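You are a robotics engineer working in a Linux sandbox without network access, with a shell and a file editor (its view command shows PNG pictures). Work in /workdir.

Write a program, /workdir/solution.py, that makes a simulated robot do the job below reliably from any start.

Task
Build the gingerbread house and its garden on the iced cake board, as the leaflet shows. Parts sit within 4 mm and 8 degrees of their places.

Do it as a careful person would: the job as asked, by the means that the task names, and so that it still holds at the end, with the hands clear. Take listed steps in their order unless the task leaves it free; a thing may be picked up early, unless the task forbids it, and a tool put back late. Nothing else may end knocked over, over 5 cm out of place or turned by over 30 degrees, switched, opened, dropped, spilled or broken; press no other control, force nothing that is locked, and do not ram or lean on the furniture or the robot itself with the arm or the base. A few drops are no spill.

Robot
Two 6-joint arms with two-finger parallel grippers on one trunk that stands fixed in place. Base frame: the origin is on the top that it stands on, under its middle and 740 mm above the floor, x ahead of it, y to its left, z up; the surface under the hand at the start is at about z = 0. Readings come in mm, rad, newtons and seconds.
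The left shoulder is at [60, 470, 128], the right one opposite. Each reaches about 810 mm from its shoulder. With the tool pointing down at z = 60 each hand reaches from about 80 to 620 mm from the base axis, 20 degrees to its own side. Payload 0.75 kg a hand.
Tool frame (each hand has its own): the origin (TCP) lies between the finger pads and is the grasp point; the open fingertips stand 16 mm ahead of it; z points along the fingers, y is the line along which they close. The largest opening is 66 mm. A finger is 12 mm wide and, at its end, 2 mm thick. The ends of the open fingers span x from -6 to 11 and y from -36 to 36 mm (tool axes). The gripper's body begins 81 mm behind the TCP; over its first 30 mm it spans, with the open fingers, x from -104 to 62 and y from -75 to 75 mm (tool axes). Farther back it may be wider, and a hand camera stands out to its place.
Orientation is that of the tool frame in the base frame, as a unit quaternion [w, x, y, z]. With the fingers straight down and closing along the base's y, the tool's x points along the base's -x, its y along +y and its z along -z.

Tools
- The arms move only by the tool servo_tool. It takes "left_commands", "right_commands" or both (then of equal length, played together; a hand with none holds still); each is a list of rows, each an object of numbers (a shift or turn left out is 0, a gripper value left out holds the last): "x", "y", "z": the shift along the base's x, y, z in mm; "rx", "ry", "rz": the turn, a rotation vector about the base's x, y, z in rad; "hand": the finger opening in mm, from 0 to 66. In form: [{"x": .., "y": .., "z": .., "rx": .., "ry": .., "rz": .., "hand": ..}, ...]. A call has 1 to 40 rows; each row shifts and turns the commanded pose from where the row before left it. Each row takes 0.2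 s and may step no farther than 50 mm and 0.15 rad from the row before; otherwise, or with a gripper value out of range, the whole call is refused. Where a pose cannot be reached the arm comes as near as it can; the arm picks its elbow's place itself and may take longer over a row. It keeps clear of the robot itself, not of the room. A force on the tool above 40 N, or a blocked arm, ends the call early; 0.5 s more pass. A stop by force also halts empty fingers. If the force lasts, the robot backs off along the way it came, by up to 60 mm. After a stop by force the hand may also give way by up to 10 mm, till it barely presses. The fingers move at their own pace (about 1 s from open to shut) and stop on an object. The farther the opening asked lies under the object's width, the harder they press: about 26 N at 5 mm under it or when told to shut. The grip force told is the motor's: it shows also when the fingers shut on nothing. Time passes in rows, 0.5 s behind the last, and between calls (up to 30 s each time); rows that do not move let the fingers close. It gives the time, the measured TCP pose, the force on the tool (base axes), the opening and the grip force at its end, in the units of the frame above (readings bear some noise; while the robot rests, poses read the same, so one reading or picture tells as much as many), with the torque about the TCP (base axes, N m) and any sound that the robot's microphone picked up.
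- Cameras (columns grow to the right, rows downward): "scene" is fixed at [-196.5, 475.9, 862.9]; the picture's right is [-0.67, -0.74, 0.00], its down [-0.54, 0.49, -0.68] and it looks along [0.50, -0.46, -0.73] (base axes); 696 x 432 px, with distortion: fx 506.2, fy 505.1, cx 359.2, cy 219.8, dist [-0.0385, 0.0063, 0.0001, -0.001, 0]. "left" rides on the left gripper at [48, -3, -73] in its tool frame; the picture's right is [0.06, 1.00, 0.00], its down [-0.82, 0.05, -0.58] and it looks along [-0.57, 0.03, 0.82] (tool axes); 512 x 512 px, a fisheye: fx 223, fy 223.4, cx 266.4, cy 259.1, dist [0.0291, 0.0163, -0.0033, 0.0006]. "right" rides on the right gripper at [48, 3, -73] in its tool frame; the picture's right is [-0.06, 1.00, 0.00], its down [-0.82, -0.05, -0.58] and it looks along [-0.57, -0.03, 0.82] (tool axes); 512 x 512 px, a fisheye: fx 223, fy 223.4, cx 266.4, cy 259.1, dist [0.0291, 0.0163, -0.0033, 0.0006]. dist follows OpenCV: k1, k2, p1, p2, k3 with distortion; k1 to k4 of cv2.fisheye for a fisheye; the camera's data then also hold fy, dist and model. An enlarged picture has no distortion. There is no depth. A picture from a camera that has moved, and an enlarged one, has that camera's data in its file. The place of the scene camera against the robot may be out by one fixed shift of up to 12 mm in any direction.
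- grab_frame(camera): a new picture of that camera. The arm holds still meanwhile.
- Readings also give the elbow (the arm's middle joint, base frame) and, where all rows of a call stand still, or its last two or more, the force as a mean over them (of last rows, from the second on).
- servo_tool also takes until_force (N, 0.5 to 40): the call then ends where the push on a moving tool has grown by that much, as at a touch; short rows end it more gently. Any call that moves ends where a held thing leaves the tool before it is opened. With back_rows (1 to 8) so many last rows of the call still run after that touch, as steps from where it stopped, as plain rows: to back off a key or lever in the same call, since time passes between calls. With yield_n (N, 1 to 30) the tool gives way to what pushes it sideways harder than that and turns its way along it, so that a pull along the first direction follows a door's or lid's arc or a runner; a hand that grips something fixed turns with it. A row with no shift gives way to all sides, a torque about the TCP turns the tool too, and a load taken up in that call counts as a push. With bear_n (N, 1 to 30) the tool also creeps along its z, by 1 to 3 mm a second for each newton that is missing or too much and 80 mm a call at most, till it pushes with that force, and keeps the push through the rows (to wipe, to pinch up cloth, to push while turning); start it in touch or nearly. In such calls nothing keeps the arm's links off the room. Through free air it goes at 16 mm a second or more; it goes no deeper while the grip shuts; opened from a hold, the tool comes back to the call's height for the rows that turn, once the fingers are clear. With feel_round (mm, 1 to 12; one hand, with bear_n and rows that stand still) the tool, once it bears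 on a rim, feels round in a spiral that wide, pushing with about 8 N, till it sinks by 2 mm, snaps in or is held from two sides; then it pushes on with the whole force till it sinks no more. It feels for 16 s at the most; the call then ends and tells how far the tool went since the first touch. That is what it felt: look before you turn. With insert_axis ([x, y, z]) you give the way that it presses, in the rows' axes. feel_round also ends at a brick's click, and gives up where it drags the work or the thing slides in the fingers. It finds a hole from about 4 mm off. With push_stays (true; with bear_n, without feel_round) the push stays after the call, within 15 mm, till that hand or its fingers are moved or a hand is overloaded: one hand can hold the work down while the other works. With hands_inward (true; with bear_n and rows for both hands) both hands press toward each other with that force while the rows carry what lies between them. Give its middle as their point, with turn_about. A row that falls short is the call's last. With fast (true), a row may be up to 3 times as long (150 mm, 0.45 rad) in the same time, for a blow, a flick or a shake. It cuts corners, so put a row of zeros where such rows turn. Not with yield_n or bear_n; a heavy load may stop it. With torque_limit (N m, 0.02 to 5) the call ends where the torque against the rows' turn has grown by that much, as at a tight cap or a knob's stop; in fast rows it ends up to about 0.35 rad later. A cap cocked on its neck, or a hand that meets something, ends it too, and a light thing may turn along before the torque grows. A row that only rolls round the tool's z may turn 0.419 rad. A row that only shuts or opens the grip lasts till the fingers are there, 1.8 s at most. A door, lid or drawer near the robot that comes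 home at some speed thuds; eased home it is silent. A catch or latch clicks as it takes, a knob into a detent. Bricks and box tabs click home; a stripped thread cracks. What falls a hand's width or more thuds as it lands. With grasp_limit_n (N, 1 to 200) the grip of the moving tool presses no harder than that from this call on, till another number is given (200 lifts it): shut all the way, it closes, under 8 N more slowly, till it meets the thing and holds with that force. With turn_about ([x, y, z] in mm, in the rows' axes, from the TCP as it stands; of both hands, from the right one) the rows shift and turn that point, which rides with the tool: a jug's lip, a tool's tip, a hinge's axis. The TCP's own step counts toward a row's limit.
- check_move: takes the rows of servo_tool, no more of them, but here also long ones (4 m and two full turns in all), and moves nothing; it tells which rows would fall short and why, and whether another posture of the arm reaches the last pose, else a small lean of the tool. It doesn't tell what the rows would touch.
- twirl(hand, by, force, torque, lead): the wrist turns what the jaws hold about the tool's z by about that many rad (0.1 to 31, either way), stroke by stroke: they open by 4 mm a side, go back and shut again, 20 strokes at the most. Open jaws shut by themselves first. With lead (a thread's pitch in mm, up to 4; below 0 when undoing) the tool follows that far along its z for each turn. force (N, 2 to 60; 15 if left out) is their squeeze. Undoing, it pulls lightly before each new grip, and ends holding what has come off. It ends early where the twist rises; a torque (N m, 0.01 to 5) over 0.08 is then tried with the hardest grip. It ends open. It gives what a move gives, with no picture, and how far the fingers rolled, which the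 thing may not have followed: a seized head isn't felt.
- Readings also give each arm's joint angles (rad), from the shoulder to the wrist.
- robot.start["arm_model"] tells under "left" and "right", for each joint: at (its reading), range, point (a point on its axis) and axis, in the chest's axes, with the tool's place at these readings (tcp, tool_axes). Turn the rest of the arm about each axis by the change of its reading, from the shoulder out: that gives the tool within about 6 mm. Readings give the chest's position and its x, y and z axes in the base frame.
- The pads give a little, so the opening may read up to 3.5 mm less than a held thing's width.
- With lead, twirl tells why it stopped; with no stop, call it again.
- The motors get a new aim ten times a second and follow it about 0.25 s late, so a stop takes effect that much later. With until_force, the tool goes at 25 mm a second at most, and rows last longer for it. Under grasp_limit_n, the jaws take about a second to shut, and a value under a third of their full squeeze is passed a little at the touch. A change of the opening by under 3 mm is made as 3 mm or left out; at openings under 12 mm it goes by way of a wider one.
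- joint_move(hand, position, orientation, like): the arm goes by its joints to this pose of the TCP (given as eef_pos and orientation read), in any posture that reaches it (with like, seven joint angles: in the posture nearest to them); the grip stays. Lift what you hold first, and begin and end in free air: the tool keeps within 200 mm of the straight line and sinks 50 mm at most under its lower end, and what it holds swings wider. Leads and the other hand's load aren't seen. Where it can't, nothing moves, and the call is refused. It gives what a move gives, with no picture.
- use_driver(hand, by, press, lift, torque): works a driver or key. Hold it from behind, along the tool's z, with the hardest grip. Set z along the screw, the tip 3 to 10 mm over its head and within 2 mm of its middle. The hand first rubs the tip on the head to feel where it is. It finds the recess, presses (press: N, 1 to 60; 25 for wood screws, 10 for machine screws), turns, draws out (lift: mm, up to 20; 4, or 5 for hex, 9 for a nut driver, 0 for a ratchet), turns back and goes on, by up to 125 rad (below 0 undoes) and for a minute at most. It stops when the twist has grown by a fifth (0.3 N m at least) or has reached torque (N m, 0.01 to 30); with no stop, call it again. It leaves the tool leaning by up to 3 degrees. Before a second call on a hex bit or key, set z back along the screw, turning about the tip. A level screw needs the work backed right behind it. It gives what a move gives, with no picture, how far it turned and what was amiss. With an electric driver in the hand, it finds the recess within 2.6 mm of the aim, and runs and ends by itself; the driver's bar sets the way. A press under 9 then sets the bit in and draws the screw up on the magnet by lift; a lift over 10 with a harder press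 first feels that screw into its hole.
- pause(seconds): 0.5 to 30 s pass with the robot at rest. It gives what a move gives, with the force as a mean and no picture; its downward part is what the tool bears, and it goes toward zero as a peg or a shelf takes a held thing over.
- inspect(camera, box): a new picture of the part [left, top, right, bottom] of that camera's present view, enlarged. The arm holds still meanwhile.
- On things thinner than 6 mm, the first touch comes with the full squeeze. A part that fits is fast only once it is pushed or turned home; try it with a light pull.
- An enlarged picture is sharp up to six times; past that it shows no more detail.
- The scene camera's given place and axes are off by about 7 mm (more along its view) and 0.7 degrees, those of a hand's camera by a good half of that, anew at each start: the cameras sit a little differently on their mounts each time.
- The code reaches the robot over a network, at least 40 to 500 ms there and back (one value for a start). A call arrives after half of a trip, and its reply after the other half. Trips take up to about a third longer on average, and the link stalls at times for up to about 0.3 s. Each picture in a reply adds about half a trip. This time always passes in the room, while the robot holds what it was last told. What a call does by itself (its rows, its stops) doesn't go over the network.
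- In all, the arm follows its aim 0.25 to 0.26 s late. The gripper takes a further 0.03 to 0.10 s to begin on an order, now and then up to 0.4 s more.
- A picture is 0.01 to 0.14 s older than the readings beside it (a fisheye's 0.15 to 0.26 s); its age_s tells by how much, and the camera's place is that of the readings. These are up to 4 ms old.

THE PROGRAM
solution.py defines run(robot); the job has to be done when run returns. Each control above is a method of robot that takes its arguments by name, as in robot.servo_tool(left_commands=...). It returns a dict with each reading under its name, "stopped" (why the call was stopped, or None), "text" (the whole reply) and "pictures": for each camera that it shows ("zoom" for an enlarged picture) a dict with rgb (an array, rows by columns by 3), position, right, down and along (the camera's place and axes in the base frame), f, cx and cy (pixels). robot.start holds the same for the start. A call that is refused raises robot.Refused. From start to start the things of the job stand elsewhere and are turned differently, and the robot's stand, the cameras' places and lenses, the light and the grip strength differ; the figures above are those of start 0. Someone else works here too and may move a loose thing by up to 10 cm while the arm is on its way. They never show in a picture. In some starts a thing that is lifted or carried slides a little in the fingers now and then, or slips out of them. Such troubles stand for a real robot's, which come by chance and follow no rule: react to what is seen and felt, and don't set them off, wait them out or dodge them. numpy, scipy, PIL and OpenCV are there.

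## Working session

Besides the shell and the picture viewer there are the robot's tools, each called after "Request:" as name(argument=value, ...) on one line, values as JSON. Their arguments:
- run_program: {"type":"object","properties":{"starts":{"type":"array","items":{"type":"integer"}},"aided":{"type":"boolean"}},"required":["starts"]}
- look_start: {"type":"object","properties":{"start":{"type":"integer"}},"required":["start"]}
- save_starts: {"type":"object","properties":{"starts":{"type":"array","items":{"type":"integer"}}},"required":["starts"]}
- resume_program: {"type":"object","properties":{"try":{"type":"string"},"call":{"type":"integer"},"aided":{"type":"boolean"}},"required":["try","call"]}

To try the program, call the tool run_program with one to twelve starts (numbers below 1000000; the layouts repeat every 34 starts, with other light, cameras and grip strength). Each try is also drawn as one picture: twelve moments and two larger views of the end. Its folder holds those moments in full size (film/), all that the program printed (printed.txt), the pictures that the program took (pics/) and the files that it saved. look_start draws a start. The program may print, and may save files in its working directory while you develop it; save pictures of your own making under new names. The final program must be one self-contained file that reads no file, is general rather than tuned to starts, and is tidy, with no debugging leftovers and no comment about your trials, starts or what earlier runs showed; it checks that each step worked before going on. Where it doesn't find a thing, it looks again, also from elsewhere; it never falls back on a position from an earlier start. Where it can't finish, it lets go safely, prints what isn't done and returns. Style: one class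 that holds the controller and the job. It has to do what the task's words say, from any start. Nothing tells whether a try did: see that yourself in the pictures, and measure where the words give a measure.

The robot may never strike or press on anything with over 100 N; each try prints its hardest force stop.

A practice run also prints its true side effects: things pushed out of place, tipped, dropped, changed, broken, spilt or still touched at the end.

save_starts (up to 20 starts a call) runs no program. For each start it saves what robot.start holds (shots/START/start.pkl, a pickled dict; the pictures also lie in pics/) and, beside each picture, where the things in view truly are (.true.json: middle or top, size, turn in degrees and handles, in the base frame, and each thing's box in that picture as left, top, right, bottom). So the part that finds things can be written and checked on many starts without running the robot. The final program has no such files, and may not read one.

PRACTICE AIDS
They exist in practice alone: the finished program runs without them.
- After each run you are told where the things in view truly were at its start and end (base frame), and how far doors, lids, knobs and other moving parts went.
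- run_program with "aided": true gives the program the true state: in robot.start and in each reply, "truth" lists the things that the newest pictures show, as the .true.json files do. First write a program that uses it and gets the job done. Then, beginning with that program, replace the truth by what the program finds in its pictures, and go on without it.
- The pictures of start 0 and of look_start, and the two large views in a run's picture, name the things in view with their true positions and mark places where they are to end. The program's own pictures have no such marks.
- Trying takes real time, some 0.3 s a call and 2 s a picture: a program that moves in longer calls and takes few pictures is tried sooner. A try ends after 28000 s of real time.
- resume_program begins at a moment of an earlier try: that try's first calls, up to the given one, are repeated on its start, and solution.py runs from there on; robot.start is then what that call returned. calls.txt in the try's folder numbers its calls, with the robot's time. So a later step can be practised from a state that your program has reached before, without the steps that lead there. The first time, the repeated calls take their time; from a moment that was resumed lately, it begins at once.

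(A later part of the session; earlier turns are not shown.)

```bash
cd /workdir; cat src/plan.py src/find.py
```

```text
from kit import *

# ---------------------------------------------------------------- choosing grasps

OTHER_HAND = {'left': 'right', 'right': 'left'}
STAND_OFF, SPARE_OPENING, HAND_OVER_COST = 40.0, 14.0, 3.0
FINGER_POINTS = np.vstack([block((-1.8, 3.2, 8.2), [0.7], [15]), block((-5, 2, 10), (1, 5), [6]),
                           block((-11, 13), [7], [-10]), block((-30, 31), [15], [-45])])


def hand_at(T, width):
    """The gripper's bodies at the tool pose T."""
    return [placed(body, T @ frame((0, y, 0), np.eye(3))) for body, y in zip(FINGERS + [PALM], (width / 2, -width / 2, 0))]


def opening(width):
    return min(width + SPARE_OPENING, 66.0)


def raised(T, height):
    return frame((0, 0, height), np.eye(3)) @ T


def backed(T, length):
    return T @ frame((0, 0, -length), np.eye(3))


def grasps(sort):
    """All tool poses, in the frame of a sort of part, at which the fingers can close on it, with their costs."""
    if sort.grasps is None:
        turns = np.array([pose(pitch=a) @ pose(yaw=b) @ pose(*-PINCH) for a in range(0, 360, 15) for b in (0, 180)])
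        T = np.array([line[0] @ turns for line in sort.lines]).reshape(-1, 4, 4)
        width, cost = (np.repeat([line[k] for line in sort.lines], len(turns)) for k in (1, 2))
        steps = np.arange(0, 40, 2.0)
        behind = (T[:, None] @ np.c_[PINCH - steps[:, None] * [0, 0, 1], np.ones(len(steps))][..., None])[..., :3, 0]
        depth = ((distances(sort.body, behind.reshape(-1, 3), 1) < 0).reshape(len(T), -1) * steps).max(1)
        cost = cost + (depth - 14).clip(0) / 8 + (8 - depth).clip(0) / 4
        sort.grasps = [Record(T=T[k], width=width[k], cost=cost[k], fits=None) for k in np.nonzero(depth <= 22)[0]]
    return sort.grasps


def fits(sort, grasp):
    """Whether the hand gets round the part, and shuts on it, without meeting it anywhere else."""
    if grasp.fits is None:
        part = [placed(sort.body, np.eye(4))]
        stages = [(0, grasp.width + 2)] + [(back, opening(grasp.width)) for back in (0, 15)]
        grasp.fits = all(clearance(hand_at(backed(grasp.T, back), width), part, 1, 0.7) >= 0.7 for back, width in stages)
    return grasp.fits


def strain(sort, part, tools, postures):
    """The cost of holding a part with the tool poses: by their tilt, the part's leverage and the joints' limits."""
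    lever = (tools @ np.r_[PINCH, 1] - part @ np.r_[sort.centre, 1])[..., :2]
    room = np.min([leeway(q) for q in postures], axis=0)
    tilt = np.degrees(np.arccos(np.clip(-tools[..., 2, 2], -1, 1)))
    cost = (tilt / 40) ** 2 + np.hypot(1, np.linalg.norm(lever, axis=-1) / 10) - 1 + ((8 - room).clip(0) / 5) ** 2
    return np.where(room > 1, cost, np.inf)


def crowding(room):
    return np.where(room >= 1.5, (8 - room) ** 2 / 14, np.inf)


def station(sort, part, rise, things, joints, choices, cost):
    """A pose at which a part is taken or left, straight up or down over rise, with each hand's costs there.

    How near the hand comes to other things is at first judged by a few points of its fingers."""
    tools = part @ np.array([grasp.T for grasp in choices])
    ways = (tools, raised(tools, rise), backed(tools, STAND_OFF))
    costs = {hand: cost + strain(sort, part, tools, [joints(hand, T) for T in ways]) for hand in SIDE}
    live = np.nonzero(np.isfinite(np.minimum(*costs.values())))[0]
    spans = np.array([(0, opening(choices[k].width) / 2, 0) for k in live]).reshape(-1, 1, 3)
    points = np.concatenate([(FINGER_POINTS + spans) * [1, side, 1] for side in (1, -1)], 1)
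    points = (points @ tools[live, :3, :3].transpose(0, 2, 1) + tools[live, None, :3, 3]).reshape(-1, 3)
    room = np.full(len(choices), 8.0)
    for thing in things:
        apart = distances(thing.body, carry(inverse(thing.T), points), 8).reshape(len(live), 2 * len(FINGER_POINTS))
        room[live] = np.minimum(room[live], apart.min(1))
    costs = {hand: costs[hand] + crowding(room) for hand in SIDE}
    return Record(sort=sort, part=part, rise=rise, things=things, choices=choices, costs=costs, room=room, checked=set())


def check_station(place, k):
    """Puts right a station's costs by how near the whole hand comes to other things; gives what that adds."""
    if k in place.checked:
        return 0.0
    grasp, room = place.choices[k], place.room[k]
    T = place.part @ grasp.T
    stages = [(backed(T, back), opening(grasp.width)) for back in (0, 15, STAND_OFF)]
    stages += [(raised(T, height), grasp.width) for height in np.linspace(0, place.rise, 4)[1:]]
    for T, width in stages:
        room = clearance(hand_at(T, width), place.things, room, 1.5) if room >= 1.5 else room
    more = crowding(room) - crowding(place.room[k]) if room >= 1.5 and fits(place.sort, grasp) else np.inf
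    place.checked.add(k)
    for costs in place.costs.values():
        costs[k] += more
    return more


MID_AIR = np.array([pose(270, 0, 275, yaw, roll=roll) @ pose(pitch=pitch) for yaw in range(0, 360, 20)
                    for roll in (0, 45, 90, -45, -90) for pitch in range(0, 360, 20)])
HAND_BALLS = np.array([(3, 0, 11, 7), (0, 0, -12, 13), (0, 0, -48, 29), (42, 0, -86, 16), (-67, 0, -115, 32)])


def meeting(sort, giver, given, taken, things, joints):
    """The cost and the part's pose for a hand-over from the giver's grasp to the other hand's."""
    room = 10.0
    for back in (0, 15):
        for a, b in ((given, taken), (taken, given)):
            room = clearance(hand_at(backed(a.T, back), opening(a.width)), hand_at(b.T, b.width), room, 4)
            if room < 4:
                return np.inf, None
    poses = MID_AIR @ frame(-(given.T[:3, 3] + taken.T[:3, 3]) / 2, np.eye(3))
    poses = poses[np.argsort(-SIDE[giver] * (poses @ (given.T[:, 2] - taken.T[:, 2]))[:, 1])[:400]]
    pairs = ((giver, given), (OTHER_HAND[giver], taken))
    costs = sum(strain(sort, poses, poses @ grasp.T, [joints(hand, backed(poses @ grasp.T, back)) for back in (0, 60)])
                for hand, grasp in pairs) / 2
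    for k in np.argsort(costs)[:4]:
        bodies = [body for _, grasp in pairs for body in hand_at(poses[k] @ grasp.T, opening(grasp.width))]
        if np.isfinite(costs[k]) and clearance(bodies + [placed(sort.body, poses[k])], things, 20, 20) >= 20:
            return HAND_OVER_COST + costs[k] + (10 - room) ** 2 / 16, poses[k]
    return np.inf, None


def hand_over_bounds(choices):
    """For each two grasps, about the least that a hand-over between them costs."""
    tools = np.array([grasp.T for grasp in choices])
    balls = (tools @ np.c_[HAND_BALLS[:, :3], np.ones(len(HAND_BALLS))].T)[:, :3].transpose(2, 0, 1)
    room = np.full((len(tools), len(tools)), 10.0)
    for a, first in zip(balls, HAND_BALLS[:, 3]):
        for b, second in zip(balls, HAND_BALLS[:, 3]):
            room = np.minimum(room, cdist(a, b) - first - second)
    facing = tools[:, :3, 2] @ tools[:, :3, 2].T
    return np.where((room > 2) & (facing < 0.4), HAND_OVER_COST + 1.5 - facing + (10 - room) ** 2 / 16, np.inf)


def plan_route(sort, source, goals, things, joints, held=None):
    """The cheapest way of a part from its source, or from the (hand, grasp) that holds it, to one of the goals.

    Sources and goals are (pose, rise, cost). Gives the legs, each with the hand, its grasp and the part's pose at its
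    end, which is a hand-over in mid-air on all but the last leg; an empty list where there is no way.
    The graph of grasps begins with hopeful costs; those on its best path are worked out till that path holds."""
    choices = grasps(sort) + ([held[1]] if held else [])
    places = [station(sort, T, rise, things, joints, choices, cost) for T, rise, cost in goals + [source]]
    start, own, swaps, met = places.pop(), np.array([grasp.cost for grasp in choices]), None, {}
    if held:
        start.costs = {hand: np.r_[np.full(len(own) - 1, np.inf), 0 if hand == held[0] else np.inf] for hand in SIDE}
        start.checked = {len(own) - 1}
    best, route = np.inf, []
    for patience in np.arange(0, 8, 0.01):
        paths = []
        for hand in SIDE:
            reached, trail = start.costs[hand] + own, []
            while len(trail) < 4:
                ends = reached + np.array([place.costs[hand] for place in places])
                paths.append((ends.min(), hand, *np.unravel_index(ends.argmin(), ends.shape), trail))
                live = np.nonzero(reached + HAND_OVER_COST + 2 < min(path[0] for path in paths))[0]
                if not len(live):
                    break
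                swaps = swaps or dict(zip(SIDE, np.tile(hand_over_bounds(choices), (2, 1, 1))))
                steps = reached[live, None] + swaps[hand][live]
                reached, trail, hand = steps.min(0) + own, trail + [live[steps.argmin(0)]], OTHER_HAND[hand]
        bound, hand, goal, k, trail = min(paths, key=lambda path: path[0])
        if best <= bound + patience:
            break
        legs = [Record(hand=hand, k=k, end=places[goal].part)]
        for earlier in trail[::-1]:
            legs.insert(0, Record(hand=OTHER_HAND[legs[0].hand], k=earlier[legs[0].k]))
        cost = bound + check_station(start, legs[0].k) + check_station(places[goal], k)
        for leg in legs[1:]:
            own[leg.k] += 0 if fits(sort, choices[leg.k]) else np.inf
            cost += 0 if np.isfinite(own[leg.k]) else np.inf
        for leg, later in zip(legs, legs[1:]):
            key = (leg.hand, leg.k, later.k)
            if key not in met and np.isfinite(cost):
                more, met[key] = meeting(sort, leg.hand, choices[leg.k], choices[later.k], things, joints)
                cost, swaps[leg.hand][key[1:]] = cost + more - swaps[leg.hand][key[1:]], more
            leg.end = met.get(key)
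        if cost < best:
            best, route = cost, [Record(hand=leg.hand, grasp=choices[leg.k], end=leg.end, cost=cost) for leg in legs]
    return route


# ---------------------------------------------------------------- ways through the air, and places to look from

JOINT_LEVERS = np.array([650.0, 650.0, 500.0, 260.0, 300.0, 130.0])
REST = {hand: backward(hand, pose(330, -385 * side, 265) @ DOWN) for hand, side in SIDE.items()}


def lifted(q, height):
    """A posture in which the shoulder alone has raised the tool by about height."""
    return q - [0, height / 550, 0, 0, 0, 0]


def find_way(hand, start, end, bodies, things, margin=14.0):
    """Postures from start to end between which bodies(q), the arm and its load, keep clear of things; or None."""
    def room(q):
        return clearance(bodies(q), things, 40.0)

    def passable(a, b):
        length, done = np.linalg.norm((b - a) * JOINT_LEVERS), 0.0
        while done < length:
            q = a + (b - a) * done / length
            need = min(margin, *(least + 0.15 * np.linalg.norm((q - tip) * JOINT_LEVERS) for tip, least, _ in tips))
            spare = room(q) - need
            if spare < 0 or leeway(q) < min(0, *(slack - 0.5 for _, _, slack in tips)):
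                return False
            done += spare + max(need, 0) / 2 + 2
        return True

    tips = [(q, room(q) - 1.5, leeway(q)) for q in (start, end)]
    nodes = [start, end, REST[hand], lifted(REST[hand], 90)]
    for q in (start, end):
        nodes += [lifted(q, height) for height in (40, 90, 160, 240)] + [backward(hand, backed(forward(hand, q), 70))]
        nodes += [np.r_[lifted(q, 160)[:3], REST[hand][3:5], q[5]], np.r_[REST[hand][:3], q[3:]]]
    lengths = cdist(nodes * JOINT_LEVERS, nodes * JOINT_LEVERS) + 40
    good = set()
    while True:
        total, before = dijkstra(lengths, indices=0, return_predecessors=True)
        if not np.isfinite(total[1]):
            return None
        path = [1]
        while path[0] != 0:
            path.insert(0, before[path[0]])
        for a, b in sorted(set(zip(path, path[1:])) - good):
            if not passable(nodes[a], nodes[b]):
                lengths[a, b] = lengths[b, a] = np.inf
                break
            good.add((a, b))
        else:
            return [nodes[k] for k in path[1:]]


def sighting(eye, target, mount, slants=(20, 8)):
    """Tool poses whose camera lies at eye and sees the target beside the fingers, slant degrees off their way."""
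    way = target - eye
    facing = pose(*eye, np.degrees(np.arctan2(way[1], way[0])), np.degrees(np.arccos(unit(way)[2])))
    return np.array([facing @ pose(yaw=spin) @ pose(pitch=slant) @ pose(*-mount[:3, 3])
                     for slant in slants for spin in range(0, 360, 30)])


def vantage_points(marks, things, other_eye=None):
    """Places around some marks, best first by how near and unhidden they are, and by how they add to another eye."""
    centre = marks.mean(0)
    ways = np.array([pose(yaw=around, pitch=-up)[:3, 0] for up in (15, 28, 42, 58, 75) for around in range(0, 360, 15)])
    free = np.array([first_met(things, mark, ways)[0] for mark in marks])
    worth = 1.0 if other_eye is None else 0.1 + np.linalg.norm(np.cross(ways, unit(other_eye - centre)), axis=1) ** 2
    places = [((free[:, k] > reach).mean() ** 2 * share / np.sqrt(reach), k, reach)
              for k, share in enumerate(worth * np.ones(len(ways))) for reach in (170, 220, 280, 350)]
    return [centre + ways[k] * reach for score, k, reach in sorted(places, reverse=True) if score > 0.003]
from kit import *
from world import *

# ---------------------------------------------------------------- finding things anywhere on the table
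# The space over the table is cut into cells. Each colour's hull tells how many pictures show that colour at a cell.

CELL, CORNER, CELLS = 3.0, np.array([30.0, -570.0, 0.0]), np.array([165, 380, 46])


def cue(view, colour):
    """A colour's likeness with the gaps that icing, stripes and gloss leave in it closed."""
    if ('cue', colour) not in view.masks:
        mask = likeness(view, colour)
        if colour == STRIPED:
            r, g, _ = np.moveaxis(view.rgb + 6, -1, 0)
            mask = mask * ramp(np.log(r / g), 0.12, 0.3)
        size = {GREEN: 3, BLUE: 3, WHITE: 1, GINGER: 9, YELLOW: 9}.get(colour, 5)
        view.masks['cue', colour] = cv2.morphologyEx(np.float32(ramp(mask, 0.1, 0.5)), cv2.MORPH_CLOSE,
                                                     cv2.getStructuringElement(cv2.MORPH_ELLIPSE, (size, size)))
    return view.masks['cue', colour]


def fixed(view):
    """A hand camera's picture, taken to lie where it now is believed to, with the cells that it shows beside the fingers."""
    fingers = cv2.dilate(np.uint8(likeness(view, BLACK) > 0.3), np.ones((7, 7), np.uint8))
    rows, columns = np.indices(fingers.shape) - np.array([view.cy, view.cx])[:, None, None]
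    clear = ((rows < -60) | (fingers == 0)) & (rows < 85) & (np.hypot(rows, columns) < 250)
    local = (np.indices(CELLS, np.float32).reshape(3, -1).T * CELL + np.float32(CORNER + CELL / 2 - view.T[:3, 3])) \
        @ np.float32(view.T[:3, :3])
    reach = np.sqrt((local * local).sum(1))
    cells = np.nonzero((reach < 480) & (local[:, 2] > 0.43 * reach))[0]
    pixels = project(view, local[cells]).round().astype(np.int32).clip(0, 511) @ np.int32([1, 512])
    shown = clear.ravel()[pixels]
    return Record(**{**vars(view), 'camera': Record(rates=np.zeros((6, 6)))},
                  clear=clear, cells=cells[shown], pixels=pixels[shown])


def painted(view, things):
    """A picture of the colours of some things, and -1 beside them."""
    picture = np.full((512, 512), -1, np.int16)
    pieces = [(carry(inverse(view.T) @ thing.T, cloud), colour)
              for thing in things for cloud, colour in zip(thing.body.clouds, thing.body.colours)]
    for local, colour in sorted(pieces, key=lambda piece: -np.linalg.norm(piece[0], axis=1).min()):
        if (local[:, 2] > 0).all():
            corners = cv2.convexHull((16 * project(view, local)).astype(np.int32))
            cv2.fillConvexPoly(picture, corners, int(colour), shift=4)
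    return picture


def explain(views, things):
    """Marks the pixels that show known things."""
    for view in views:
        view.known = cv2.dilate(np.uint8(painted(view, things) >= 0), np.ones((5, 5), np.uint8)) > 0


def hull(views, colour):
    """For each cell, how far the pictures agree that it has a colour; those in which known things hide it count little."""
    shown, seen = np.zeros(CELLS.prod(), np.float32), np.full(CELLS.prod(), 0.5, np.float32)
    for view in views:
        shown[view.cells] += (cue(view, colour) * np.where(view.known, 0.15, 1)).ravel()[view.pixels]
        seen[view.cells] += np.where(view.known, 0.3, 1).ravel()[view.pixels]
    return (shown / seen).reshape(CELLS) ** 2


def template(body, colour, T, floor, count=90):
    """Points within a body's pieces of one colour, and just around them, as it rests at T; none lower than floor."""
    rng = np.random.default_rng(0)
    own = solid((colour, [cloud for cloud, each in zip(body.clouds, body.colours) if each == colour]))
    points = own.middle + (own.half + 9) * rng.uniform(-1, 1, (int(np.prod(own.half + 9) / 3), 3))
    points = points[carry(T, points)[:, 2] > floor]
    apart = distances(own, points, 9)
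    return carry(T, points[apart < -0.5][:count]), carry(T, points[(apart > 4) & (apart < 8)][:count])


def sweep(shares, within, around, levels, yaws, area):
    """For each yaw, how well and where in an area a template's points best match a hull; it may stand on several levels."""
    middle = within.mean(0) * [1, 1, 0]
    points = np.r_[within, around] - middle
    weights = np.r_[np.full(len(within), 1 / len(within)), np.full(len(around), -0.7 / len(around))].astype(np.float32)
    strides, spots = np.array([CELLS[1] * CELLS[2], CELLS[2], 1]), np.argwhere(area)
    for yaw in yaws:
        steps = np.floor(carry(pose(CELL / 2, CELL / 2, 0, yaw), points) / CELL).astype(int) @ strides
        cells = (spots @ strides[:2])[:, None] + steps
        scores = np.array([shares.take(cells + int(level / CELL), mode='clip') @ weights for level in levels])
        level, spot = np.unravel_index(scores.argmax(), scores.shape)
        yield scores.max(), pose(*CORNER[:2] + (spots[spot] + 0.5) * CELL, levels[level], yaw) @ pose(*-middle)


def find_board(views, body):
    """Where the board's blue rails and sockets show best in some pictures."""
    explain(views, [])
    shares = cv2.GaussianBlur(hull(views, BLUE), (0, 0), 0.8)
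    blue = cv2.GaussianBlur(shares[:, :, int((ICING + 8) / CELL)], (0, 0), 30)
    return max(sweep(shares, *template(body, BLUE, np.eye(4), ICING + 4, 150), [0], range(0, 360, 3), blue > 0.75 * blue.max()),
               key=lambda match: match[0])[1]


def guesses(shares, colour, sorts, area, count=8):
    """The likeliest parts that stand or lie in an area of a hull, each sort and way of resting in its different turns."""
    found = []
    for sort in sorts:
        for k, rest in enumerate(sort.rests):
            holder = sort.holder if k == 0 else None
            sort.templates[k] = sort.templates.get(k) or template(sort.body, colour, rest, 13 if holder else 1)
            yaws = range(0, 360 // len(sort.twins) if k == 0 else 360, 5)
            scores, poses = zip(*sweep(shares, *sort.templates[k], [TRAY] if holder else [0, 6, 12], yaws, area))
            for j in np.argsort(scores)[::-1]:
                if scores[j] >= max(scores[(j + step) % len(scores)] for step in range(-8, 9)):
                    found.append(Record(score=scores[j] * (1.2 if k == 0 else 1), sort=sort, T=poses[j] @ rest, holder=holder))
    return sorted(found, key=lambda guess: -guess.score)[:count]


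def try_guess(views, guess, known):
    """Fits a guessed part to the pictures, and counts how many more pixels it explains than it contradicts."""
    scratch = Record(P=np.zeros((0, 0)), nodes=[], views=[])
    part = add_node(scratch, None, guess.T, spread(3, 3, 2, 1.5, 1.5, 3) if guess.holder else spread(4, 4, 4, 4, 4, 6),
                    body=guess.sort.body)
    things = [part] + ([add_node(scratch, part, np.eye(4), body=guess.holder)] if guess.holder else [])
    views = [view for view in views if (painted(view, [part])[view.clear] >= 0).any()
             and np.linalg.norm(view.T[:3, 3] - part.T[:3, 3]) < 480]
    shift(scratch, search(scratch, [(view, part, things + known) for view in views], 300)[0])
    guess.T, guess.things, guess.gain, guess.area = part.T, things, 0.0, 1
    for view in views:
        picture = np.where(view.clear & ~view.known, painted(view, things), -1)
        for colour in set(part.body.colours):
            guess.gain += (cue(view, colour)[picture == colour] - 0.4).sum()
            guess.area += (picture == colour).sum()
    return guess


def find_parts(views, wanted, known):
    """Looks for one part of each sort in the list wanted, beside known things; gives those found, with their poses."""
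    found = []
    for colour in (GINGER, GREEN, COCOA, STRIPED, YELLOW):
        left = [sort for sort in wanted if sort.body.colours[0] == colour]
        places = np.moveaxis(np.indices(CELLS[:2]), 0, -1)
        open_places = np.ones(CELLS[:2], bool)
        for _ in range(len(left) + 4):
            if not left:
                break
            explain(views, known)
            shares = hull(views, colour)
            mass = cv2.GaussianBlur((shares ** 2).sum(2), (0, 0), 3) * open_places
            apart = CELL * np.linalg.norm(places - np.unravel_index(mass.argmax(), mass.shape), axis=-1)
            sorts = list({id(sort): sort for sort in left}.values())
            tried = [try_guess(views, guess, known)
                     for guess in guesses(shares, colour, sorts, apart < max(sort.body.half.max() for sort in sorts))]
            best = max(tried, key=lambda guess: guess.gain)
            best.rivals = sorted(tried, key=lambda guess: -guess.gain) #DEV
            if best.gain > 0.15 * best.area + 30:
                found.append(best)
                known = known + best.things
                del left[[sort is best.sort for sort in left].index(True)]
            else:
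                open_places &= apart > 30
    return found
```

```bash
cd /workdir; cat src/job.py
```

```text
from world import *
from plan import *

# ---------------------------------------------------------------- the controller and the job

ROW_KEYS = ('x', 'y', 'z', 'rx', 'ry', 'rz')
DRIFT = spread(0.6, 0.2)
GRIP_FORCE = 16.0
SAG, FRICTION = np.radians([[0, 1.03, 0.45, 0, 0, 0], [0.19, 1.02, 0.52, 0.21, 0.26, 0.2]])
PECKS = [(0, 0), (0, 0), (0.7, 0.7), (-0.7, -0.7), (0.7, -0.7), (-0.7, 0.7), (0, 0)]
DOWNWARD = np.array([0, 0, -1.0])
UNSEEN = placed(solid((OTHER, [block((60, 500), (-500, 500), (0, 122))])), np.eye(4))


def read_pose(reply, hand):
    w, x, y, z = reply[hand + '_orientation']
    return frame(reply[hand + '_eef_pos'], Rotation.from_quat([x, y, z, w]).as_matrix())


def friction_lag(hand, q, sliding):
    """About how far the joints' readings trail their commands; sliding runs from -1, backwards, to 1, forwards."""
    load = np.radians([0, loads(hand, q)[1] - 7, 0, 0, 0, 0])
    return SAG + 0.14 * load - 0.75 * sliding * (FRICTION + 0.08 * load)


def misfit(sort, T, goal):
    """How far a part at T lies from a goal, in mm and degrees, whichever way round it fits best."""
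    return min(((np.linalg.norm(carry(T, sort.body.middle) - carry(goal @ twin, sort.body.middle)),
                 np.degrees(np.linalg.norm(gap(T, goal @ twin)[3:]))) for twin in sort.twins), key=lambda miss: miss[1])


class Builder:
    """Builds the gingerbread house and its garden with both arms, guided by the two hand cameras."""

    def __init__(self, robot):
        self.robot = robot
        self.kinds = make_kinds()
        self.belief = Record(P=np.zeros((0, 0)), nodes=[], views=[])
        self.board, self.parts, self.fixtures, self.hazards = None, [], [], [ROOM, UNSEEN]
        self.hands = {name: self.new_hand(name) for name in SIDE}

    def new_hand(self, name):
        belief, read = self.belief, read_pose(self.robot.start, name)
        mount = inverse(read) @ as_view(self.robot.start['pictures'][name]).read
        doubt = np.radians([2.5] * 6 + [0.1, 0.3, 0.6, 0.6])
        arm = add_node(belief, None, np.zeros(10), doubt, hand=name, q=backward(name, read))
        tool = add_node(belief, arm, np.eye(4), DRIFT)
        return Record(name=name, arm=arm, tool=tool, mount=mount, camera=add_node(belief, tool, mount, spread(3, 0.3)),
                      fingers=[add_node(belief, tool, pose(y=33 * s), body=b) for s, b in zip((1, -1), FINGERS)],
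                      width=66.0, load=None, grasp=None, tint=None, command=None, aim=arm.q,
                      sliding=np.zeros(6))

    def other(self, hand):
        return self.hands[OTHER_HAND[hand.name]]

    # ------------------------------------------------------------ where things are

    def joints(self, name, T):
        """The joint readings at which a hand's tool is truly at the poses T."""
        hand = self.hands[name]
        q = backward(name, T @ inverse(hand.tool.local))
        return q - (error_shares(name, q) @ hand.arm.local if q.ndim == 1 else hand.arm.local[:6])

    def tool_at(self, hand, q):
        """The tool's true pose at the joint readings q."""
        return forward(hand.name, q + error_shares(hand.name, q) @ hand.arm.local) @ hand.tool.local

    def bodies(self, hand, q=None):
        """The gripper, the forearm and the load of a hand, as they are or at other joint readings."""
        frames = links(hand.name, (hand.arm.q if q is None else q) + hand.arm.local[:6])
        T = hand.tool.T if q is None else frames[6]
        load = [placed(hand.load.body, T @ hand.load.local)] if hand.load else []
        return hand_at(T, hand.width) + [placed(FOREARM_BODY, frames[2])] + load

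    def standing(self, but=None):
        """All that stands on the table."""
        things = self.fixtures + [self.board] * bool(self.board) + self.parts
        held = [hand.load for hand in self.hands.values()]
        return [thing for thing in things if not any(thing is other for other in held + [but])]

    def obstacles(self, hand):
        return self.hazards + self.standing() + self.bodies(self.other(hand))

    def in_sight(self, hand):
        """All that a hand's camera may see."""
        other = self.other(hand)
        loads_held = [each.load for each in (hand, other) if each.load]
        return self.standing() + loads_held + hand.fingers + self.bodies(other)[:4]

    # ------------------------------------------------------------ moving

    def take_reading(self, hand, read, moved):
        """Follows a hand to its pose as read; what was known of the reading's own error fades with the way gone."""
        q = backward(hand.name, read)
        keep = np.exp(-np.linalg.norm(q - hand.arm.q) / 0.35 - (0.1 if moved else 0.005))
        hand.arm.q, hand.tool.local = q, nudged(np.eye(4), keep * gap(np.eye(4), hand.tool.local))
        loosen(self.belief, hand.tool, DRIFT * np.sqrt(1 - keep ** 2), keep=keep)

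    def note(self, reply, moved):
        for hand in self.hands.values():
            self.take_reading(hand, read_pose(reply, hand.name), hand is moved)
            hand.width = reply[hand.name + '_width']
            for finger, side in zip(hand.fingers, (1, -1)):
                finger.local = pose(y=side * hand.width / 2)
        settle(self.belief)

    def take_command(self, hand):
        """Sets the arm's commanded pose, which all rows build on, to a known one that leaves the arm where it is."""
        q = hand.arm.q - friction_lag(hand.name, hand.arm.q, 0)
        T = forward(hand.name, q)
        x, y, z, w = Rotation.from_matrix(T[:3, :3]).as_quat().tolist()
        reply = self.robot.joint_move(hand=hand.name, position=T[:3, 3].tolist(), orientation=[w, x, y, z],
                                      like=np.insert(q, 2, 0).tolist())
        self.note(reply, hand)
        hand.command, hand.aim, hand.sliding = T, hand.arm.q, np.zeros(6)

    def send(self, hand, rows, **options):
        reply = self.robot.servo_tool(**{hand.name + '_commands': rows}, **options)
        self.note(reply, hand)
        self.say('text', [line for line in reply['text'].split('\n') if line.split(':')[0] not in reply]) #DEV
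        if reply['stopped']:
            for each in self.hands.values():
                self.take_command(each)
            raise RuntimeError('a move was stopped: %s' % reply['stopped'])

    def drive(self, hand, postures):
        """Leads the joints' readings through postures, one a row, with commands that make up for most of the friction."""
        rows = []
        for q in postures:
            hand.sliding = np.clip(hand.sliding + (q - hand.aim) / (0.15 * FRICTION), -1, 1)
            command = forward(hand.name, q - friction_lag(hand.name, q, hand.sliding))
            step = gap(hand.command, command)
            count = int(max(np.linalg.norm(step[:3]) / 48, np.linalg.norm(step[3:]) / 0.145)) + 1
            rows += [dict(zip(ROW_KEYS, (step / count).tolist()))] * count
            hand.command, hand.aim = command, q
        rows.append({'x': 0.0})
        for k in range(0, len(rows), 40):
            self.send(hand, rows[k:k + 40])

    def leg(self, hand, start, end, pace):
        """Postures from start to end, up to pace mm apart, that slow down toward both."""
        length = np.abs((end - start) * JOINT_LEVERS * [1, 1, 1, 1.2, 1.1, 2.4]).max()
        count = int(1.5 * length / pace) + 2
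        return [start + (end - start) * (3 - 2 * t) * t * t for t in np.linspace(0, 1, count + 1)[1:]]

    def travel(self, hand, q):
        """Goes to a posture by a way that keeps clear of everything."""
        way = find_way(hand.name, hand.aim, q, lambda at: self.bodies(hand, at), self.obstacles(hand))
        if way is None:
            raise LookupError('no free way for the %s hand' % hand.name)
        self.say('way', hand.name, len(way), np.degrees(q).round()) #DEV
        self.drive(hand, [at for a, b in zip([hand.aim] + way, way) for at in self.leg(hand, a, b, 36)])

    def slide(self, hand, T, pace):
        """Moves the tool along a straight line."""
        start = self.tool_at(hand, hand.aim)
        step = gap(start, T)
        count = int(max(np.linalg.norm(step[:3]), 150 * np.linalg.norm(step[3:])) / pace) + 1
        self.drive(hand, [self.joints(hand.name, nudged(start, step * (k + 1) / count)) for k in range(count)])

    def steer(self, hand, T, point, way):
        """A short move along way that also makes up for how far a point on the tool lies aside of its place at T."""
        tilt = gap(hand.tool.T, T)[3:]
        tilt *= 0.7 * max(0.0, 1 - 0.005 / max(np.linalg.norm(tilt), 1e-9))
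        miss = carry(T, point) - carry(hand.tool.T, point)
        start = self.tool_at(hand, hand.aim) @ pose(*point)
        step = np.r_[0.8 * miss + 0.2 * way * (miss @ way), tilt]
        self.slide(hand, nudged(start, step) @ pose(*-point), 3)

    def approach(self, hand, T, point, way, tolerance):
        """Comes to T along way in ever shorter steps, till a point on the tool lies within tolerance sideways."""
        for _ in range(16):
            miss = carry(T, point) - carry(hand.tool.T, point)
            ahead = miss @ way
            aside = np.linalg.norm(miss - ahead * way)
            self.say('  app %.2f' % ahead, (miss - ahead * way).round(2), np.degrees(gap(hand.tool.T, T)[3:]).round(2)) #DEV
            if -2 < ahead < 1.5 and aside < tolerance:
                return True
            left = 0.45 * ahead - 0.5 if ahead > -0.7 else 7
            self.steer(hand, pose(*-left * way) @ T, point, way)
        return False

    def relax(self, hand):
        """Takes back whatever the arm presses with, so that it stays where it is by friction alone."""
        hand.aim, hand.sliding = hand.arm.q, np.zeros(6)
        self.drive(hand, [hand.aim])

    def grip(self, hand, width):
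        self.send(hand, [{'hand': float(width)}, {'x': 0.0}], grasp_limit_n=GRIP_FORCE)

    def rest(self, hand):
        if np.abs(hand.aim - REST[hand.name]).max() > 0.05:
            self.travel(hand, REST[hand.name])

    # ------------------------------------------------------------ looking

    def picture(self, hand, points=None):
        """A picture of a hand's camera, enlarged round some points if they fill only a part of it."""
        box = None
        if points is not None:
            local = carry(inverse(hand.camera.T), points)
            pixels = project(as_view(self.robot.start['pictures'][hand.name]), local)
            half = np.clip(np.ptp(pixels, axis=0).max() / 2 + 10, 44, 150)
            middle = np.clip((pixels.min(0) + pixels.max(0)) / 2, half, 512 - half)
            box = np.r_[middle - half, middle + half].round().astype(int).tolist() if half < 150 else None
        if box:
            shot = self.robot.inspect(camera=hand.name, box=box)['pictures']['zoom']
        else:
            shot = self.robot.grab_frame(camera=hand.name)['pictures'][hand.name]
        view = as_view(shot, white_of(shot['rgb']) if hand.tint is None else hand.tint)
        view.camera, view.hand = hand.camera, hand
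        self.take_reading(hand, view.read @ inverse(hand.mount), False)
        self.belief.views = [old for old in self.belief.views if old.hand is not hand] + [view]
        settle(self.belief)
        return view

    def measure(self, views, thing, least=0.4):
        """Finds a thing in the views, near where it is believed to be, and takes that in; gives how well it fits."""
        pairs = [(view, thing, self.in_sight(view.hand)) for view in views]
        step, quality = search(self.belief, pairs)
        before = thing.T #DEV
        lines = [] #DEV
        if quality >= least:
            shift(self.belief, step)
            lines = refine(self.belief, pairs, step)
        self.seen(views, thing, quality, lines, before) #DEV
        return quality

    def point_camera(self, hand, eye, target, slants=(20, 8), keep_off=()):
        """Takes a hand's camera to eye, facing a target, if it gets there freely."""
        tools = sighting(eye, target, hand.mount, slants)
        postures = self.joints(hand.name, tools)
        q = postures[np.argmin((12 - leeway(postures)).clip(0) / 4 + tools[:, 2, 2] + np.abs(postures - hand.aim).sum(1) / 10)]
        if leeway(q) < 4 or clearance(self.bodies(hand, q), self.obstacles(hand) + list(keep_off), 25, 25) < 25:
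            return False
        try:
            self.travel(hand, q)
        except LookupError:
            return False
        return True

    def watch(self, hand, marks, other_eye=None, keep_off=()):
        """Takes a hand to a good place to look at marks from, if there is one."""
        screens = self.standing() + self.bodies(self.other(hand))[:4]
        return any(self.point_camera(hand, eye, marks.mean(0), keep_off=keep_off)
                   for eye in vantage_points(marks, screens, other_eye))

    def survey(self, hand, target):
        """Pictures of the table around a target, from above and from all sides that the hand gets to."""
        views = []
        for around, up in [(0, 90)] + [(angle, 58) for angle in range(0, 360, 60)]:
            if any(self.point_camera(hand, target + pose(yaw=around, pitch=-up - more)[:3, 0] * reach, target, (0, 10))
                   for more, reach in ((0, 340), (0, 290), (10, 320), (15, 270))):
                views.append(self.picture(hand))
        return views

    # ------------------------------------------------------------ getting ready

    def calibrate(self, hand):
        """Looks at the board and at the fingers from several postures, which shows the arm's and the camera's errors."""
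        side = -SIDE[hand.name]
        for k, (x, y, z, spin) in enumerate([(250, 130, 290, 0), (230, 60, 230, 1), (340, 170, 240, -1), (200, 240, 270, 2),
                                             (300, 70, 220, -2), (380, 260, 280, 1), (170, 100, 230, -1)]):
            target = carry(self.board.T, (0, 0, ICING)) if self.board else np.array([300.0, 0, 0])
            postures = self.joints(hand.name, sighting(np.array([x, y * side, z]), target, hand.mount, (20,)))
            q = postures[np.argmin(np.abs(postures[:, 5] - 1.1 * spin) + (6 - leeway(postures)).clip(0))]
            self.travel(hand, q)
            view = self.picture(hand)
            if self.measure([view], self.board, 0.5) >= 0.5 and hand.tint is None:
                hand.tint = white_in(view, self.board, self.in_sight(hand))
                self.say('tint', hand.tint) #DEV
            if k in (1, 4):
                self.grip(hand, 20)
                view = self.picture(hand, block((-12, 12), (-25, 25), (-15, 20)) @ hand.tool.T[:3, :3].T + hand.tool.T[:3, 3])
                for finger in hand.fingers:
                    self.measure([view], finger)
                self.grip(hand, 66)
        self.rest(hand)

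    # ------------------------------------------------------------ handling a part

    def around(self, part, T=None):
        return carry(part.T if T is None else T, part.body.corners)

    def reach_for(self, hand, part, grasp):
        """Closes a hand on a part, standing or in the other hand, with a look at it on the way in."""
        self.grip(hand, opening(grasp.width))
        self.travel(hand, self.joints(hand.name, backed(part.T @ grasp.T, STAND_OFF)))
        if part.parent is None:
            loosen(self.belief, part, spread(2.5, 2.5, 1.5, 0.7, 0.7, 1.5))
        for back in (17, 0):
            if self.measure([self.picture(hand, self.around(part))], part) < 0.4:
                raise RuntimeError('the %s is not where it was' % part.name)
            self.approach(hand, backed(part.T @ grasp.T, back), PINCH, hand.tool.T[:3, 2], 1.5 if back else 0.7)
        slip = gap(part.T @ grasp.T, hand.tool.T)
        self.grip(hand, 0)
        self.say('grasped', hand.width, grasp.width, slip[:3].round(2), np.degrees(slip[3:]).round(2)) #DEV
        if not grasp.width - 4.5 < hand.width < grasp.width + 2.5:
            raise RuntimeError('the fingers did not shut on the %s' % part.name)
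        miss = gap(np.eye(4), inverse(part.T @ grasp.T) @ hand.tool.T) * [1, 0, 1, 0, 1, 0]
        part.parent, part.local = hand.tool, inverse(grasp.T @ nudged(np.eye(4), miss))
        hand.load, hand.grasp = part, grasp
        self.doubt_grip(hand, spread(0.7, 0.4, 0.7, 1.5, 1.5, 1), keep=0)

    def doubt_grip(self, hand, sigma, keep=1.0):
        loosen(self.belief, hand.load, sigma, keep=keep, pivot=carry(inverse(hand.load.local), PINCH))
        settle(self.belief)

    def let_go(self, hand):
        """Opens the fingers and draws the hand back."""
        self.relax(hand)
        hand.load = None
        self.grip(hand, opening(hand.grasp.width))
        self.slide(hand, backed(hand.tool.T, STAND_OFF), 7)

    def held_grasp(self, hand):
        return Record(T=inverse(hand.load.local), width=hand.grasp.width, cost=0.0, fits=True)

    def pick(self, hand, part, grasp):
        self.rest(self.other(hand))
        self.reach_for(hand, part, grasp)
        self.slide(hand, raised(hand.tool.T, 22), 3)

    def hand_over(self, giver, where, grasp):
        taker, part = self.other(giver), giver.load
        self.rest(taker)
        self.travel(giver, self.joints(giver.name, where @ inverse(part.local)))
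        self.doubt_grip(giver, spread(1.5, 0.3, 1.5, 1, 3, 0.5))
        self.measure([self.picture(giver, self.around(part))], part)
        self.reach_for(taker, part, grasp)
        self.let_go(giver)
        self.rest(giver)

    def seat_of(self, part, goal):
        """A part's place on the board, moved along with the parts that it joins, as they truly stand."""
        points, moved = [], []
        for other in self.neighbours(part, goal):
            local = carry(inverse(goal) @ other.goal, other.body.dots)
            near = other.body.dots[distances(part.body, local, 4) < 4]
            points, moved = points + list(carry(other.goal, near)), moved + list(carry(other.local, near))
        if not points:
            return self.board.T @ goal
        (a, at), (b, to) = ((p - p.mean(0), p.mean(0)) for p in (np.array(points) * [1, 1, 0], np.array(moved) * [1, 1, 0]))
        yaw = np.degrees(np.arctan2(np.cross(a, b)[:, 2].sum(), (a * b).sum()))
        return self.board.T @ pose(*to, yaw) @ pose(*-at) @ goal

    def neighbours(self, part, goal):
        return [other for other in self.parts if other is not part and other.goal is not None
                and clearance([placed(part.body, goal)], [placed(other.body, other.goal)], 3) < 2]

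    def look_at_work(self, hands, part, goal):
        """Measures the board, the parts that a part joins and the part itself, with the given hands' cameras."""
        points = np.r_[self.around(part), self.around(part, self.board.T @ goal)]
        views = [self.picture(hand, points) for hand in hands]
        for view in views:
            self.measure([view], self.board)
        for other in self.neighbours(part, goal):
            self.measure(views, other)
        return self.measure(views, part)

    def fit(self, hand, goal, short, entry):
        """Lowers the part in the hand into its place, to short mm above it, and lets go."""
        part, helper = hand.load, self.other(hand)

        def tool_for(height, offset=(0, 0)):
            return pose(*offset, height) @ self.seat_of(part, goal) @ inverse(part.local)

        def height():
            return part.T[2, 3] - self.seat_of(part, goal)[2, 3]

        self.rest(helper)
        self.travel(hand, self.joints(hand.name, tool_for(entry + 18)))
        stroke = [body for T in (tool_for(0), backed(tool_for(0), STAND_OFF)) for body in hand_at(T, 30)]
        foot = part.body.dots[np.argsort(carry(goal, part.body.dots)[:, 2])[:len(part.body.dots) // 2:12]]
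        marks = carry(raised(self.board.T @ goal, entry + 3), foot)
        lookers = [hand] + [helper] * self.watch(helper, marks, hand.camera.T[:3, 3], stroke)
        self.doubt_grip(hand, spread(1.5, 0.3, 1.5, 1, 3, 0.5))
        if self.look_at_work(lookers, part, goal) < 0.4:
            raise RuntimeError('the %s is not in the hand as it was' % part.name)
        level = entry + 2
        for attempt, offset in enumerate(PECKS):
            point = part.local[:3, 3]
            self.approach(hand, tool_for(level + 7), point, DOWNWARD, 1.5)
            self.doubt_grip(hand, spread(0.1, 0.15))
            self.look_at_work(lookers, part, goal)
            self.approach(hand, tool_for(level, offset), point, DOWNWARD, 0.45)
            lost = 0.0
            for _ in range(40):
                before = height()
                if lost > 3 or before < (short + 1 if short else -1.5):
                    break
                self.steer(hand, tool_for(before - 3, offset), point, DOWNWARD)
                lost = max(0.0, lost + 2 - 1.5 * (before - height()))
                miss = gap(self.seat_of(part, goal), part.T) #DEV
                self.say('  down lost %.1f' % lost, miss[:3].round(2), np.degrees(miss[3:]).round(2), self.robot.last[hand.name + '_ft_force']) #DEV
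            if height() < short + 2:
                break
            level = min(height(), entry) + 2
            self.look_at_work(lookers, part, goal) #DEV
            self.relax(hand)
            self.slide(hand, raised(hand.tool.T, 12), 3)
            self.doubt_grip(hand, spread(0.7, 0.3, 0.7, 1, 2, 0.5))
            for other in self.neighbours(part, goal):
                loosen(self.belief, other, spread(0.5, 0.5))
        else:
            raise RuntimeError('the %s does not go in' % part.name)
        reparent(self.belief, part, self.board)
        part.local = nudged(part.local, np.r_[0, 0, goal[2, 3] - part.local[2, 3], 0, 0, 0])
        loosen(self.belief, part, spread(0.7, 0.7, 1 + short / 2, 1.5, 1.5, 1.5))
        for other in self.neighbours(part, goal):
            loosen(self.belief, other, spread(0.5, 0.5))
        self.let_go(hand)
        quality = self.look_at_work(lookers, part, goal)
        miss = misfit(part.sort, part.local, goal)
        self.say('PLACED', part.name, 'attempt', attempt, 'q %.2f miss %.2f mm %.2f deg' % (quality, *miss)) #DEV
        part.goal = goal

    def put(self, part, place, entry):
        """Takes a part to a place on the board, by way of the other hand where that is needed."""
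        ends = [(place @ twin, short) for twin in part.sort.twins for short in ((0, 4, 8) if part.name == 'pointed tree' else (0,))]
        goals = [(raised(self.board.T @ goal, short), entry + 5 - short, short / 4) for goal, short in ends]
        route = plan_route(part.sort, (part.T, 22, 0), goals, self.hazards + self.standing(part), self.joints)
        if not route:
            raise RuntimeError('the %s is out of reach' % part.name)
        self.say('ROUTE', part.name, [(leg.hand, (leg.grasp.T @ np.r_[PINCH, 1])[:3].round(), leg.grasp.T[:3, 2].round(2)) for leg in route], route[0].cost) #DEV
        goal, short = next(end for end, (T, _, _) in zip(ends, goals) if T is route[-1].end)
        self.pick(self.hands[route[0].hand], part, route[0].grasp)
        for leg, later in zip(route, route[1:]):
            self.hand_over(self.hands[leg.hand], leg.end, later.grasp)
        self.fit(self.hands[route[-1].hand], goal, short, entry)

    def add_part(self, name, T, sigma):
        sort = self.kinds[name]
        self.parts.append(add_node(self.belief, None, T, sigma, name=name, sort=sort, body=sort.body, goal=None))
        return self.parts[-1]
```

```bash
cd /workdir; cat dev/devjob.py dev/main1.py dev/main2.py dev/fake.py dev/findtest.py dev/sv.py dev/mk.sh; ls runs | tail -30
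```

```text
import pickle,time,traceback,os
NAMES={'gingerbread wall':'wall','gingerbread roof':'roof','split-top tree biscuit':'split-top tree','pointed tree biscuit':'pointed tree','gingerbread fence':'fence','candy cane':'cane','chocolate door biscuit':'door'}
class Count:
    def __init__(s,robot): s.r=robot; s.start=robot.start; s.Refused=robot.Refused; s.n=0; s.pics=0; s.last=robot.start; s.truth=robot.start.get('truth'); s.rows=[]
    def __getattr__(s,n):
        def f(**k):
            r=getattr(s.r,n)(**k); s.n+=1; s.pics+=bool(r.get('pictures')); s.last=r
            if r.get('pictures'): s.truth=r.get('truth')
            s.rows.append((n,k,{a:(b if a!='pictures' else {c:{x:y for x,y in p.items() if x!='rgb'} for c,p in (b or {}).items()}) for a,b in r.items() if a!='text'}))
            return r
        return f
LOG=open('log.txt','w'); T0=time.time()
import faulthandler,signal
def watchdog(seconds):
    faulthandler.dump_traceback_later(seconds+30,exit=True,file=LOG)
    def ring(*a): raise KeyboardInterrupt('watchdog')
    try: signal.signal(signal.SIGALRM,ring); signal.alarm(seconds)
    except ValueError: pass
np.set_printoptions(precision=2,suppress=True,linewidth=200,legacy='1.25')
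def say(self,*a):
    if a[0]=='text':
        a=[l for l in a[1] if l.strip()]
        if not a: return
    print('[%d %ds]'%(self.robot.n,time.time()-T0),*a,file=LOG,flush=True)
def name_of(self,t): return getattr(t,'name','board' if t is self.board else 'finger')
def seen(self,views,thing,quality,lines,before):
    g=gap(before,thing.T); 
    self.say('  see',''.join(v.hand.name[0] for v in views),name_of(self,thing),'q%.2f'%quality,['%d/%d %.2f'%(l.found.sum(),len(l.found),np.median(np.abs(l.offsets[l.found])) if l.found.any() else 9) for l in lines],'moved',g[:3].round(1),np.degrees(g[3:]).round(1))
    for v in views:
        if not hasattr(v,'n'): v.n=self.robot.n-(len(views)-1-[x is v for x in views].index(True)); v.im=np.ascontiguousarray(v.raw[:,:,::-1])
        ls=[l for l in lines if l.view is v] or [outline(v,thing,self.in_sight(v.hand))]
        for l in ls:
            if not len(l.points): continue
            for k,p in enumerate(in_picture(l)[0]):
                ok=hasattr(l,'found') and l.found[k]
                cv2.circle(v.im,tuple(np.round(p*16).astype(int)),14,(0,220,0) if ok else (255,0,255) if lines else (0,0,255),-1,cv2.LINE_AA,4)
        cv2.imwrite('v%04d%s.jpg'%(v.n,v.hand.name[0]),v.im)
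Builder.say=say; Builder.seen=seen
def aided_setup(b):
    tr=b.robot.start['truth']
    for h in b.hands.values(): b.take_command(h)
    t=[x for x in tr if 'board' in x['name']][0]
    for t2 in tr:
        n=NAMES.get(t2['name'],t2['name'])
        if n in b.kinds:
            T=pose(*t2['centre'][:2],10 if n!='roof' else max(0,t2['centre'][2]-12),t2['yaw'])
            if n=='cane': T=T@pose(-11)
            b.add_part(n,T,spread(2,2,1,1,1,1) if n not in('cane','roof') else spread(2,2,2,3,3,4)); h=b.kinds[n].holder
            if h: b.fixtures.append(placed(h,T))
    b.board=add_node(b.belief,None,pose(*t['centre'][:2],0,t['yaw']),spread(2,2,.5,.2,.2,1),body=board_body())
    for h in b.hands.values(): b.rest(h)
    for h in b.hands.values(): b.calibrate(h)
    for h in b.hands.values(): b.say(h.name,np.degrees(h.arm.local),gap(h.mount,h.camera.local)*[1,1,1,57,57,57])
def run(robot):
    watchdog(600); robot=Count(robot); b=Builder(robot)
    try:
        aided_setup(b); b.hazards=[ROOM]
        for name,place,entry in LEAFLET[:5]:
            c=[p for p in b.parts if p.name==name and p.goal is None]
            if c: b.put(c[0],place,entry)
    except BaseException as e:
        traceback.print_exc(file=LOG); print('FAILED',repr(e))
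    print(robot.n,'calls',robot.pics,'pics',round(time.time()-T0),'s'); LOG.flush(); signal.alarm(0); pickle.dump(robot.rows,open('rows.pkl','wb'))
def run(robot):
    watchdog(900); robot=Count(robot); b=Builder(robot); out={}
    def keep(v): return dict(raw=v.raw,read=v.read,T=v.T.copy(),model=v.model,f=v.f,fy=v.fy,cx=v.cx,cy=v.cy,dist=v.dist,tint=v.hand.tint,n=robot.n)
    pic=Builder.picture; allv=[]
    def picture(self,hand,points=None):
        v=pic(self,hand,points); allv.append(dict(keep(v),hand=hand.name,tool=hand.tool.T.copy(),truth=robot.truth)); return v
    Builder.picture=picture
    try:
        aided_setup(b); out['first']=allv[:]; out['truth']=robot.start['truth']; out['board']=b.board.T
        out['parts']=[(p.name,p.T) for p in b.parts]
        for h in b.hands.values():
            del allv[:]; b.survey(h,np.array([290,-SIDE[h.name]*290,30.])); out[h.name]=allv[:]; b.rest(h); b.say('views',len(allv))
    except BaseException as e:
        traceback.print_exc(file=LOG); print('FAILED',repr(e))
    print(robot.n,'calls',robot.pics,'pics',round(time.time()-T0),'s'); LOG.flush(); signal.alarm(0); pickle.dump(out,open('survey.pkl','wb')); pickle.dump(robot.rows,open('rows.pkl','wb'))
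"""kinematic stand-in robot, no pictures of worth: only to catch hangs and crashes"""
import sys,pickle,signal,faulthandler,os
sys.path[:0]=['/workdir']
os.makedirs('/workdir/tmp/fake',exist_ok=True); os.chdir('/workdir/tmp/fake')
faulthandler.dump_traceback_later(int(sys.argv[2]),exit=True)
import solution as S, numpy as np, json
from solution import *
s=int(sys.argv[1]); st=pickle.load(open(f'/workdir/shots/{s}/start.pkl','rb')); tr={}
for c in ('scene','left','right'):
    d=json.load(open(f'/workdir/shots/{s}/pics/000_{c}.true.json'))
    for t in (d if isinstance(d,list) else d['things']): tr[(t['name'],tuple(t['centre']))]=t
st['truth']=list(tr.values())
class R:
    Refused=KeyError; start=st
    def __init__(s): s.T={h:read_pose(st,h) for h in SIDE}; s.w={h:66. for h in SIDE}; s.M={h:inverse(s.T[h])@as_view(st['pictures'][h]).read for h in SIDE}
    def reply(s):
        r={'stopped':None,'text':''}
        for h in SIDE:
            x,y,z,w=Rotation.from_matrix(s.T[h][:3,:3]).as_quat(); r.update({h+'_eef_pos':s.T[h][:3,3],h+'_orientation':[w,x,y,z],h+'_width':s.w[h]})
        return r
    def joint_move(s,hand,position,orientation,like): s.T[hand]=read_pose({'a_eef_pos':position,'a_orientation':orientation},'a'); return s.reply()
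    def servo_tool(s,**k):
        for h in SIDE:
            for row in k.get(h+'_commands',[]): s.T[h]=nudged(s.T[h],np.array([row.get(a,0) for a in ROW_KEYS],float)); s.w[h]=max(row.get('hand',s.w[h]),6)
        return s.reply()
    def grab_frame(s,camera,box=None):
        C=s.T[camera]@s.M[camera]; p=dict(st['pictures'][camera],position=C[:3,3],right=C[:3,0],down=C[:3,1],along=C[:3,2]); return {'pictures':{camera:p,'zoom':p},'stopped':None}
    inspect=grab_frame
S.watchdog=lambda s:None
def measure(self,views,thing,least=0.4): return 0.9
S.Builder.measure=measure; S.white_in=lambda *a:np.ones(3)
S.run(R())
from sv import *
from find import *
from job import misfit
K=make_kinds(); nm={id(v):k for k,v in K.items()}; wanted=[K[n] for n,_,_ in LEAFLET]
for s in map(int,sys.argv[1:]):
    D=load(s); t=time.time(); V=[fixed(view(d)) for h in ('left','right') for d in D[h]]
    F=find_parts(V,wanted,[]); print('start',s,'%.1fs'%(time.time()-t),len(F))
    for f in F:
        n=nm[id(f.sort)]; m=min([misfit(f.sort,f.T,T) for k,T in D['parts'] if k==n] or [(0,0)],key=lambda m:m[0])
        print('  %-15s %.2f %5d %.2f'%(n,f.score,f.gain,f.gain/f.area),f.T[:3,3].round(),'up%.2f'%f.T[2,2],'miss %.1f %.0f'%m,'rival',[(nm[id(r.sort)],round(r.T[2,2]),round(heading(r.T)-heading(f.T)),round(float(r.gain/f.gain),2)) for r in f.rivals[1:3]])
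from dv import *
from kit import *
RUNS=[38,39,40,41,42,43,44,45,46,47,48]
def load(s): return pickle.load(open(f'/workdir/runs/013_start{s}/survey.pkl','rb'))
def view(d,tint=None):
    tint=tint if tint is not None else d['tint'] if d['tint'] is not None else white_of(d['raw'])
    return Record(**{k:v for k,v in d.items()},rgb=d['raw'].astype(np.float32)/np.float32(tint),masks={})
#!/bin/bash
# mk.sh files... -> solution.py
cd /workdir; cat src/geo.py src/vision.py src/arm.py src/world.py src/kit.py src/plan.py $(ls src/find.py 2>/dev/null) src/job.py "$@" | grep -v -E '^from (geo|vision|arm|kit|find|plan|world|job) import' > solution.py
002_start1
003_start0
004_start0
005_start0
006_start17
006_start19
006_start2
007_start17
007_start19
007_start2
008_start3
009_start16
010_start2
011_start2
012_start2
012_start3
013_start35
013_start38
013_start39
013_start40
013_start41
013_start42
013_start43
013_start44
013_start45
013_start46
013_start47
013_start48
```

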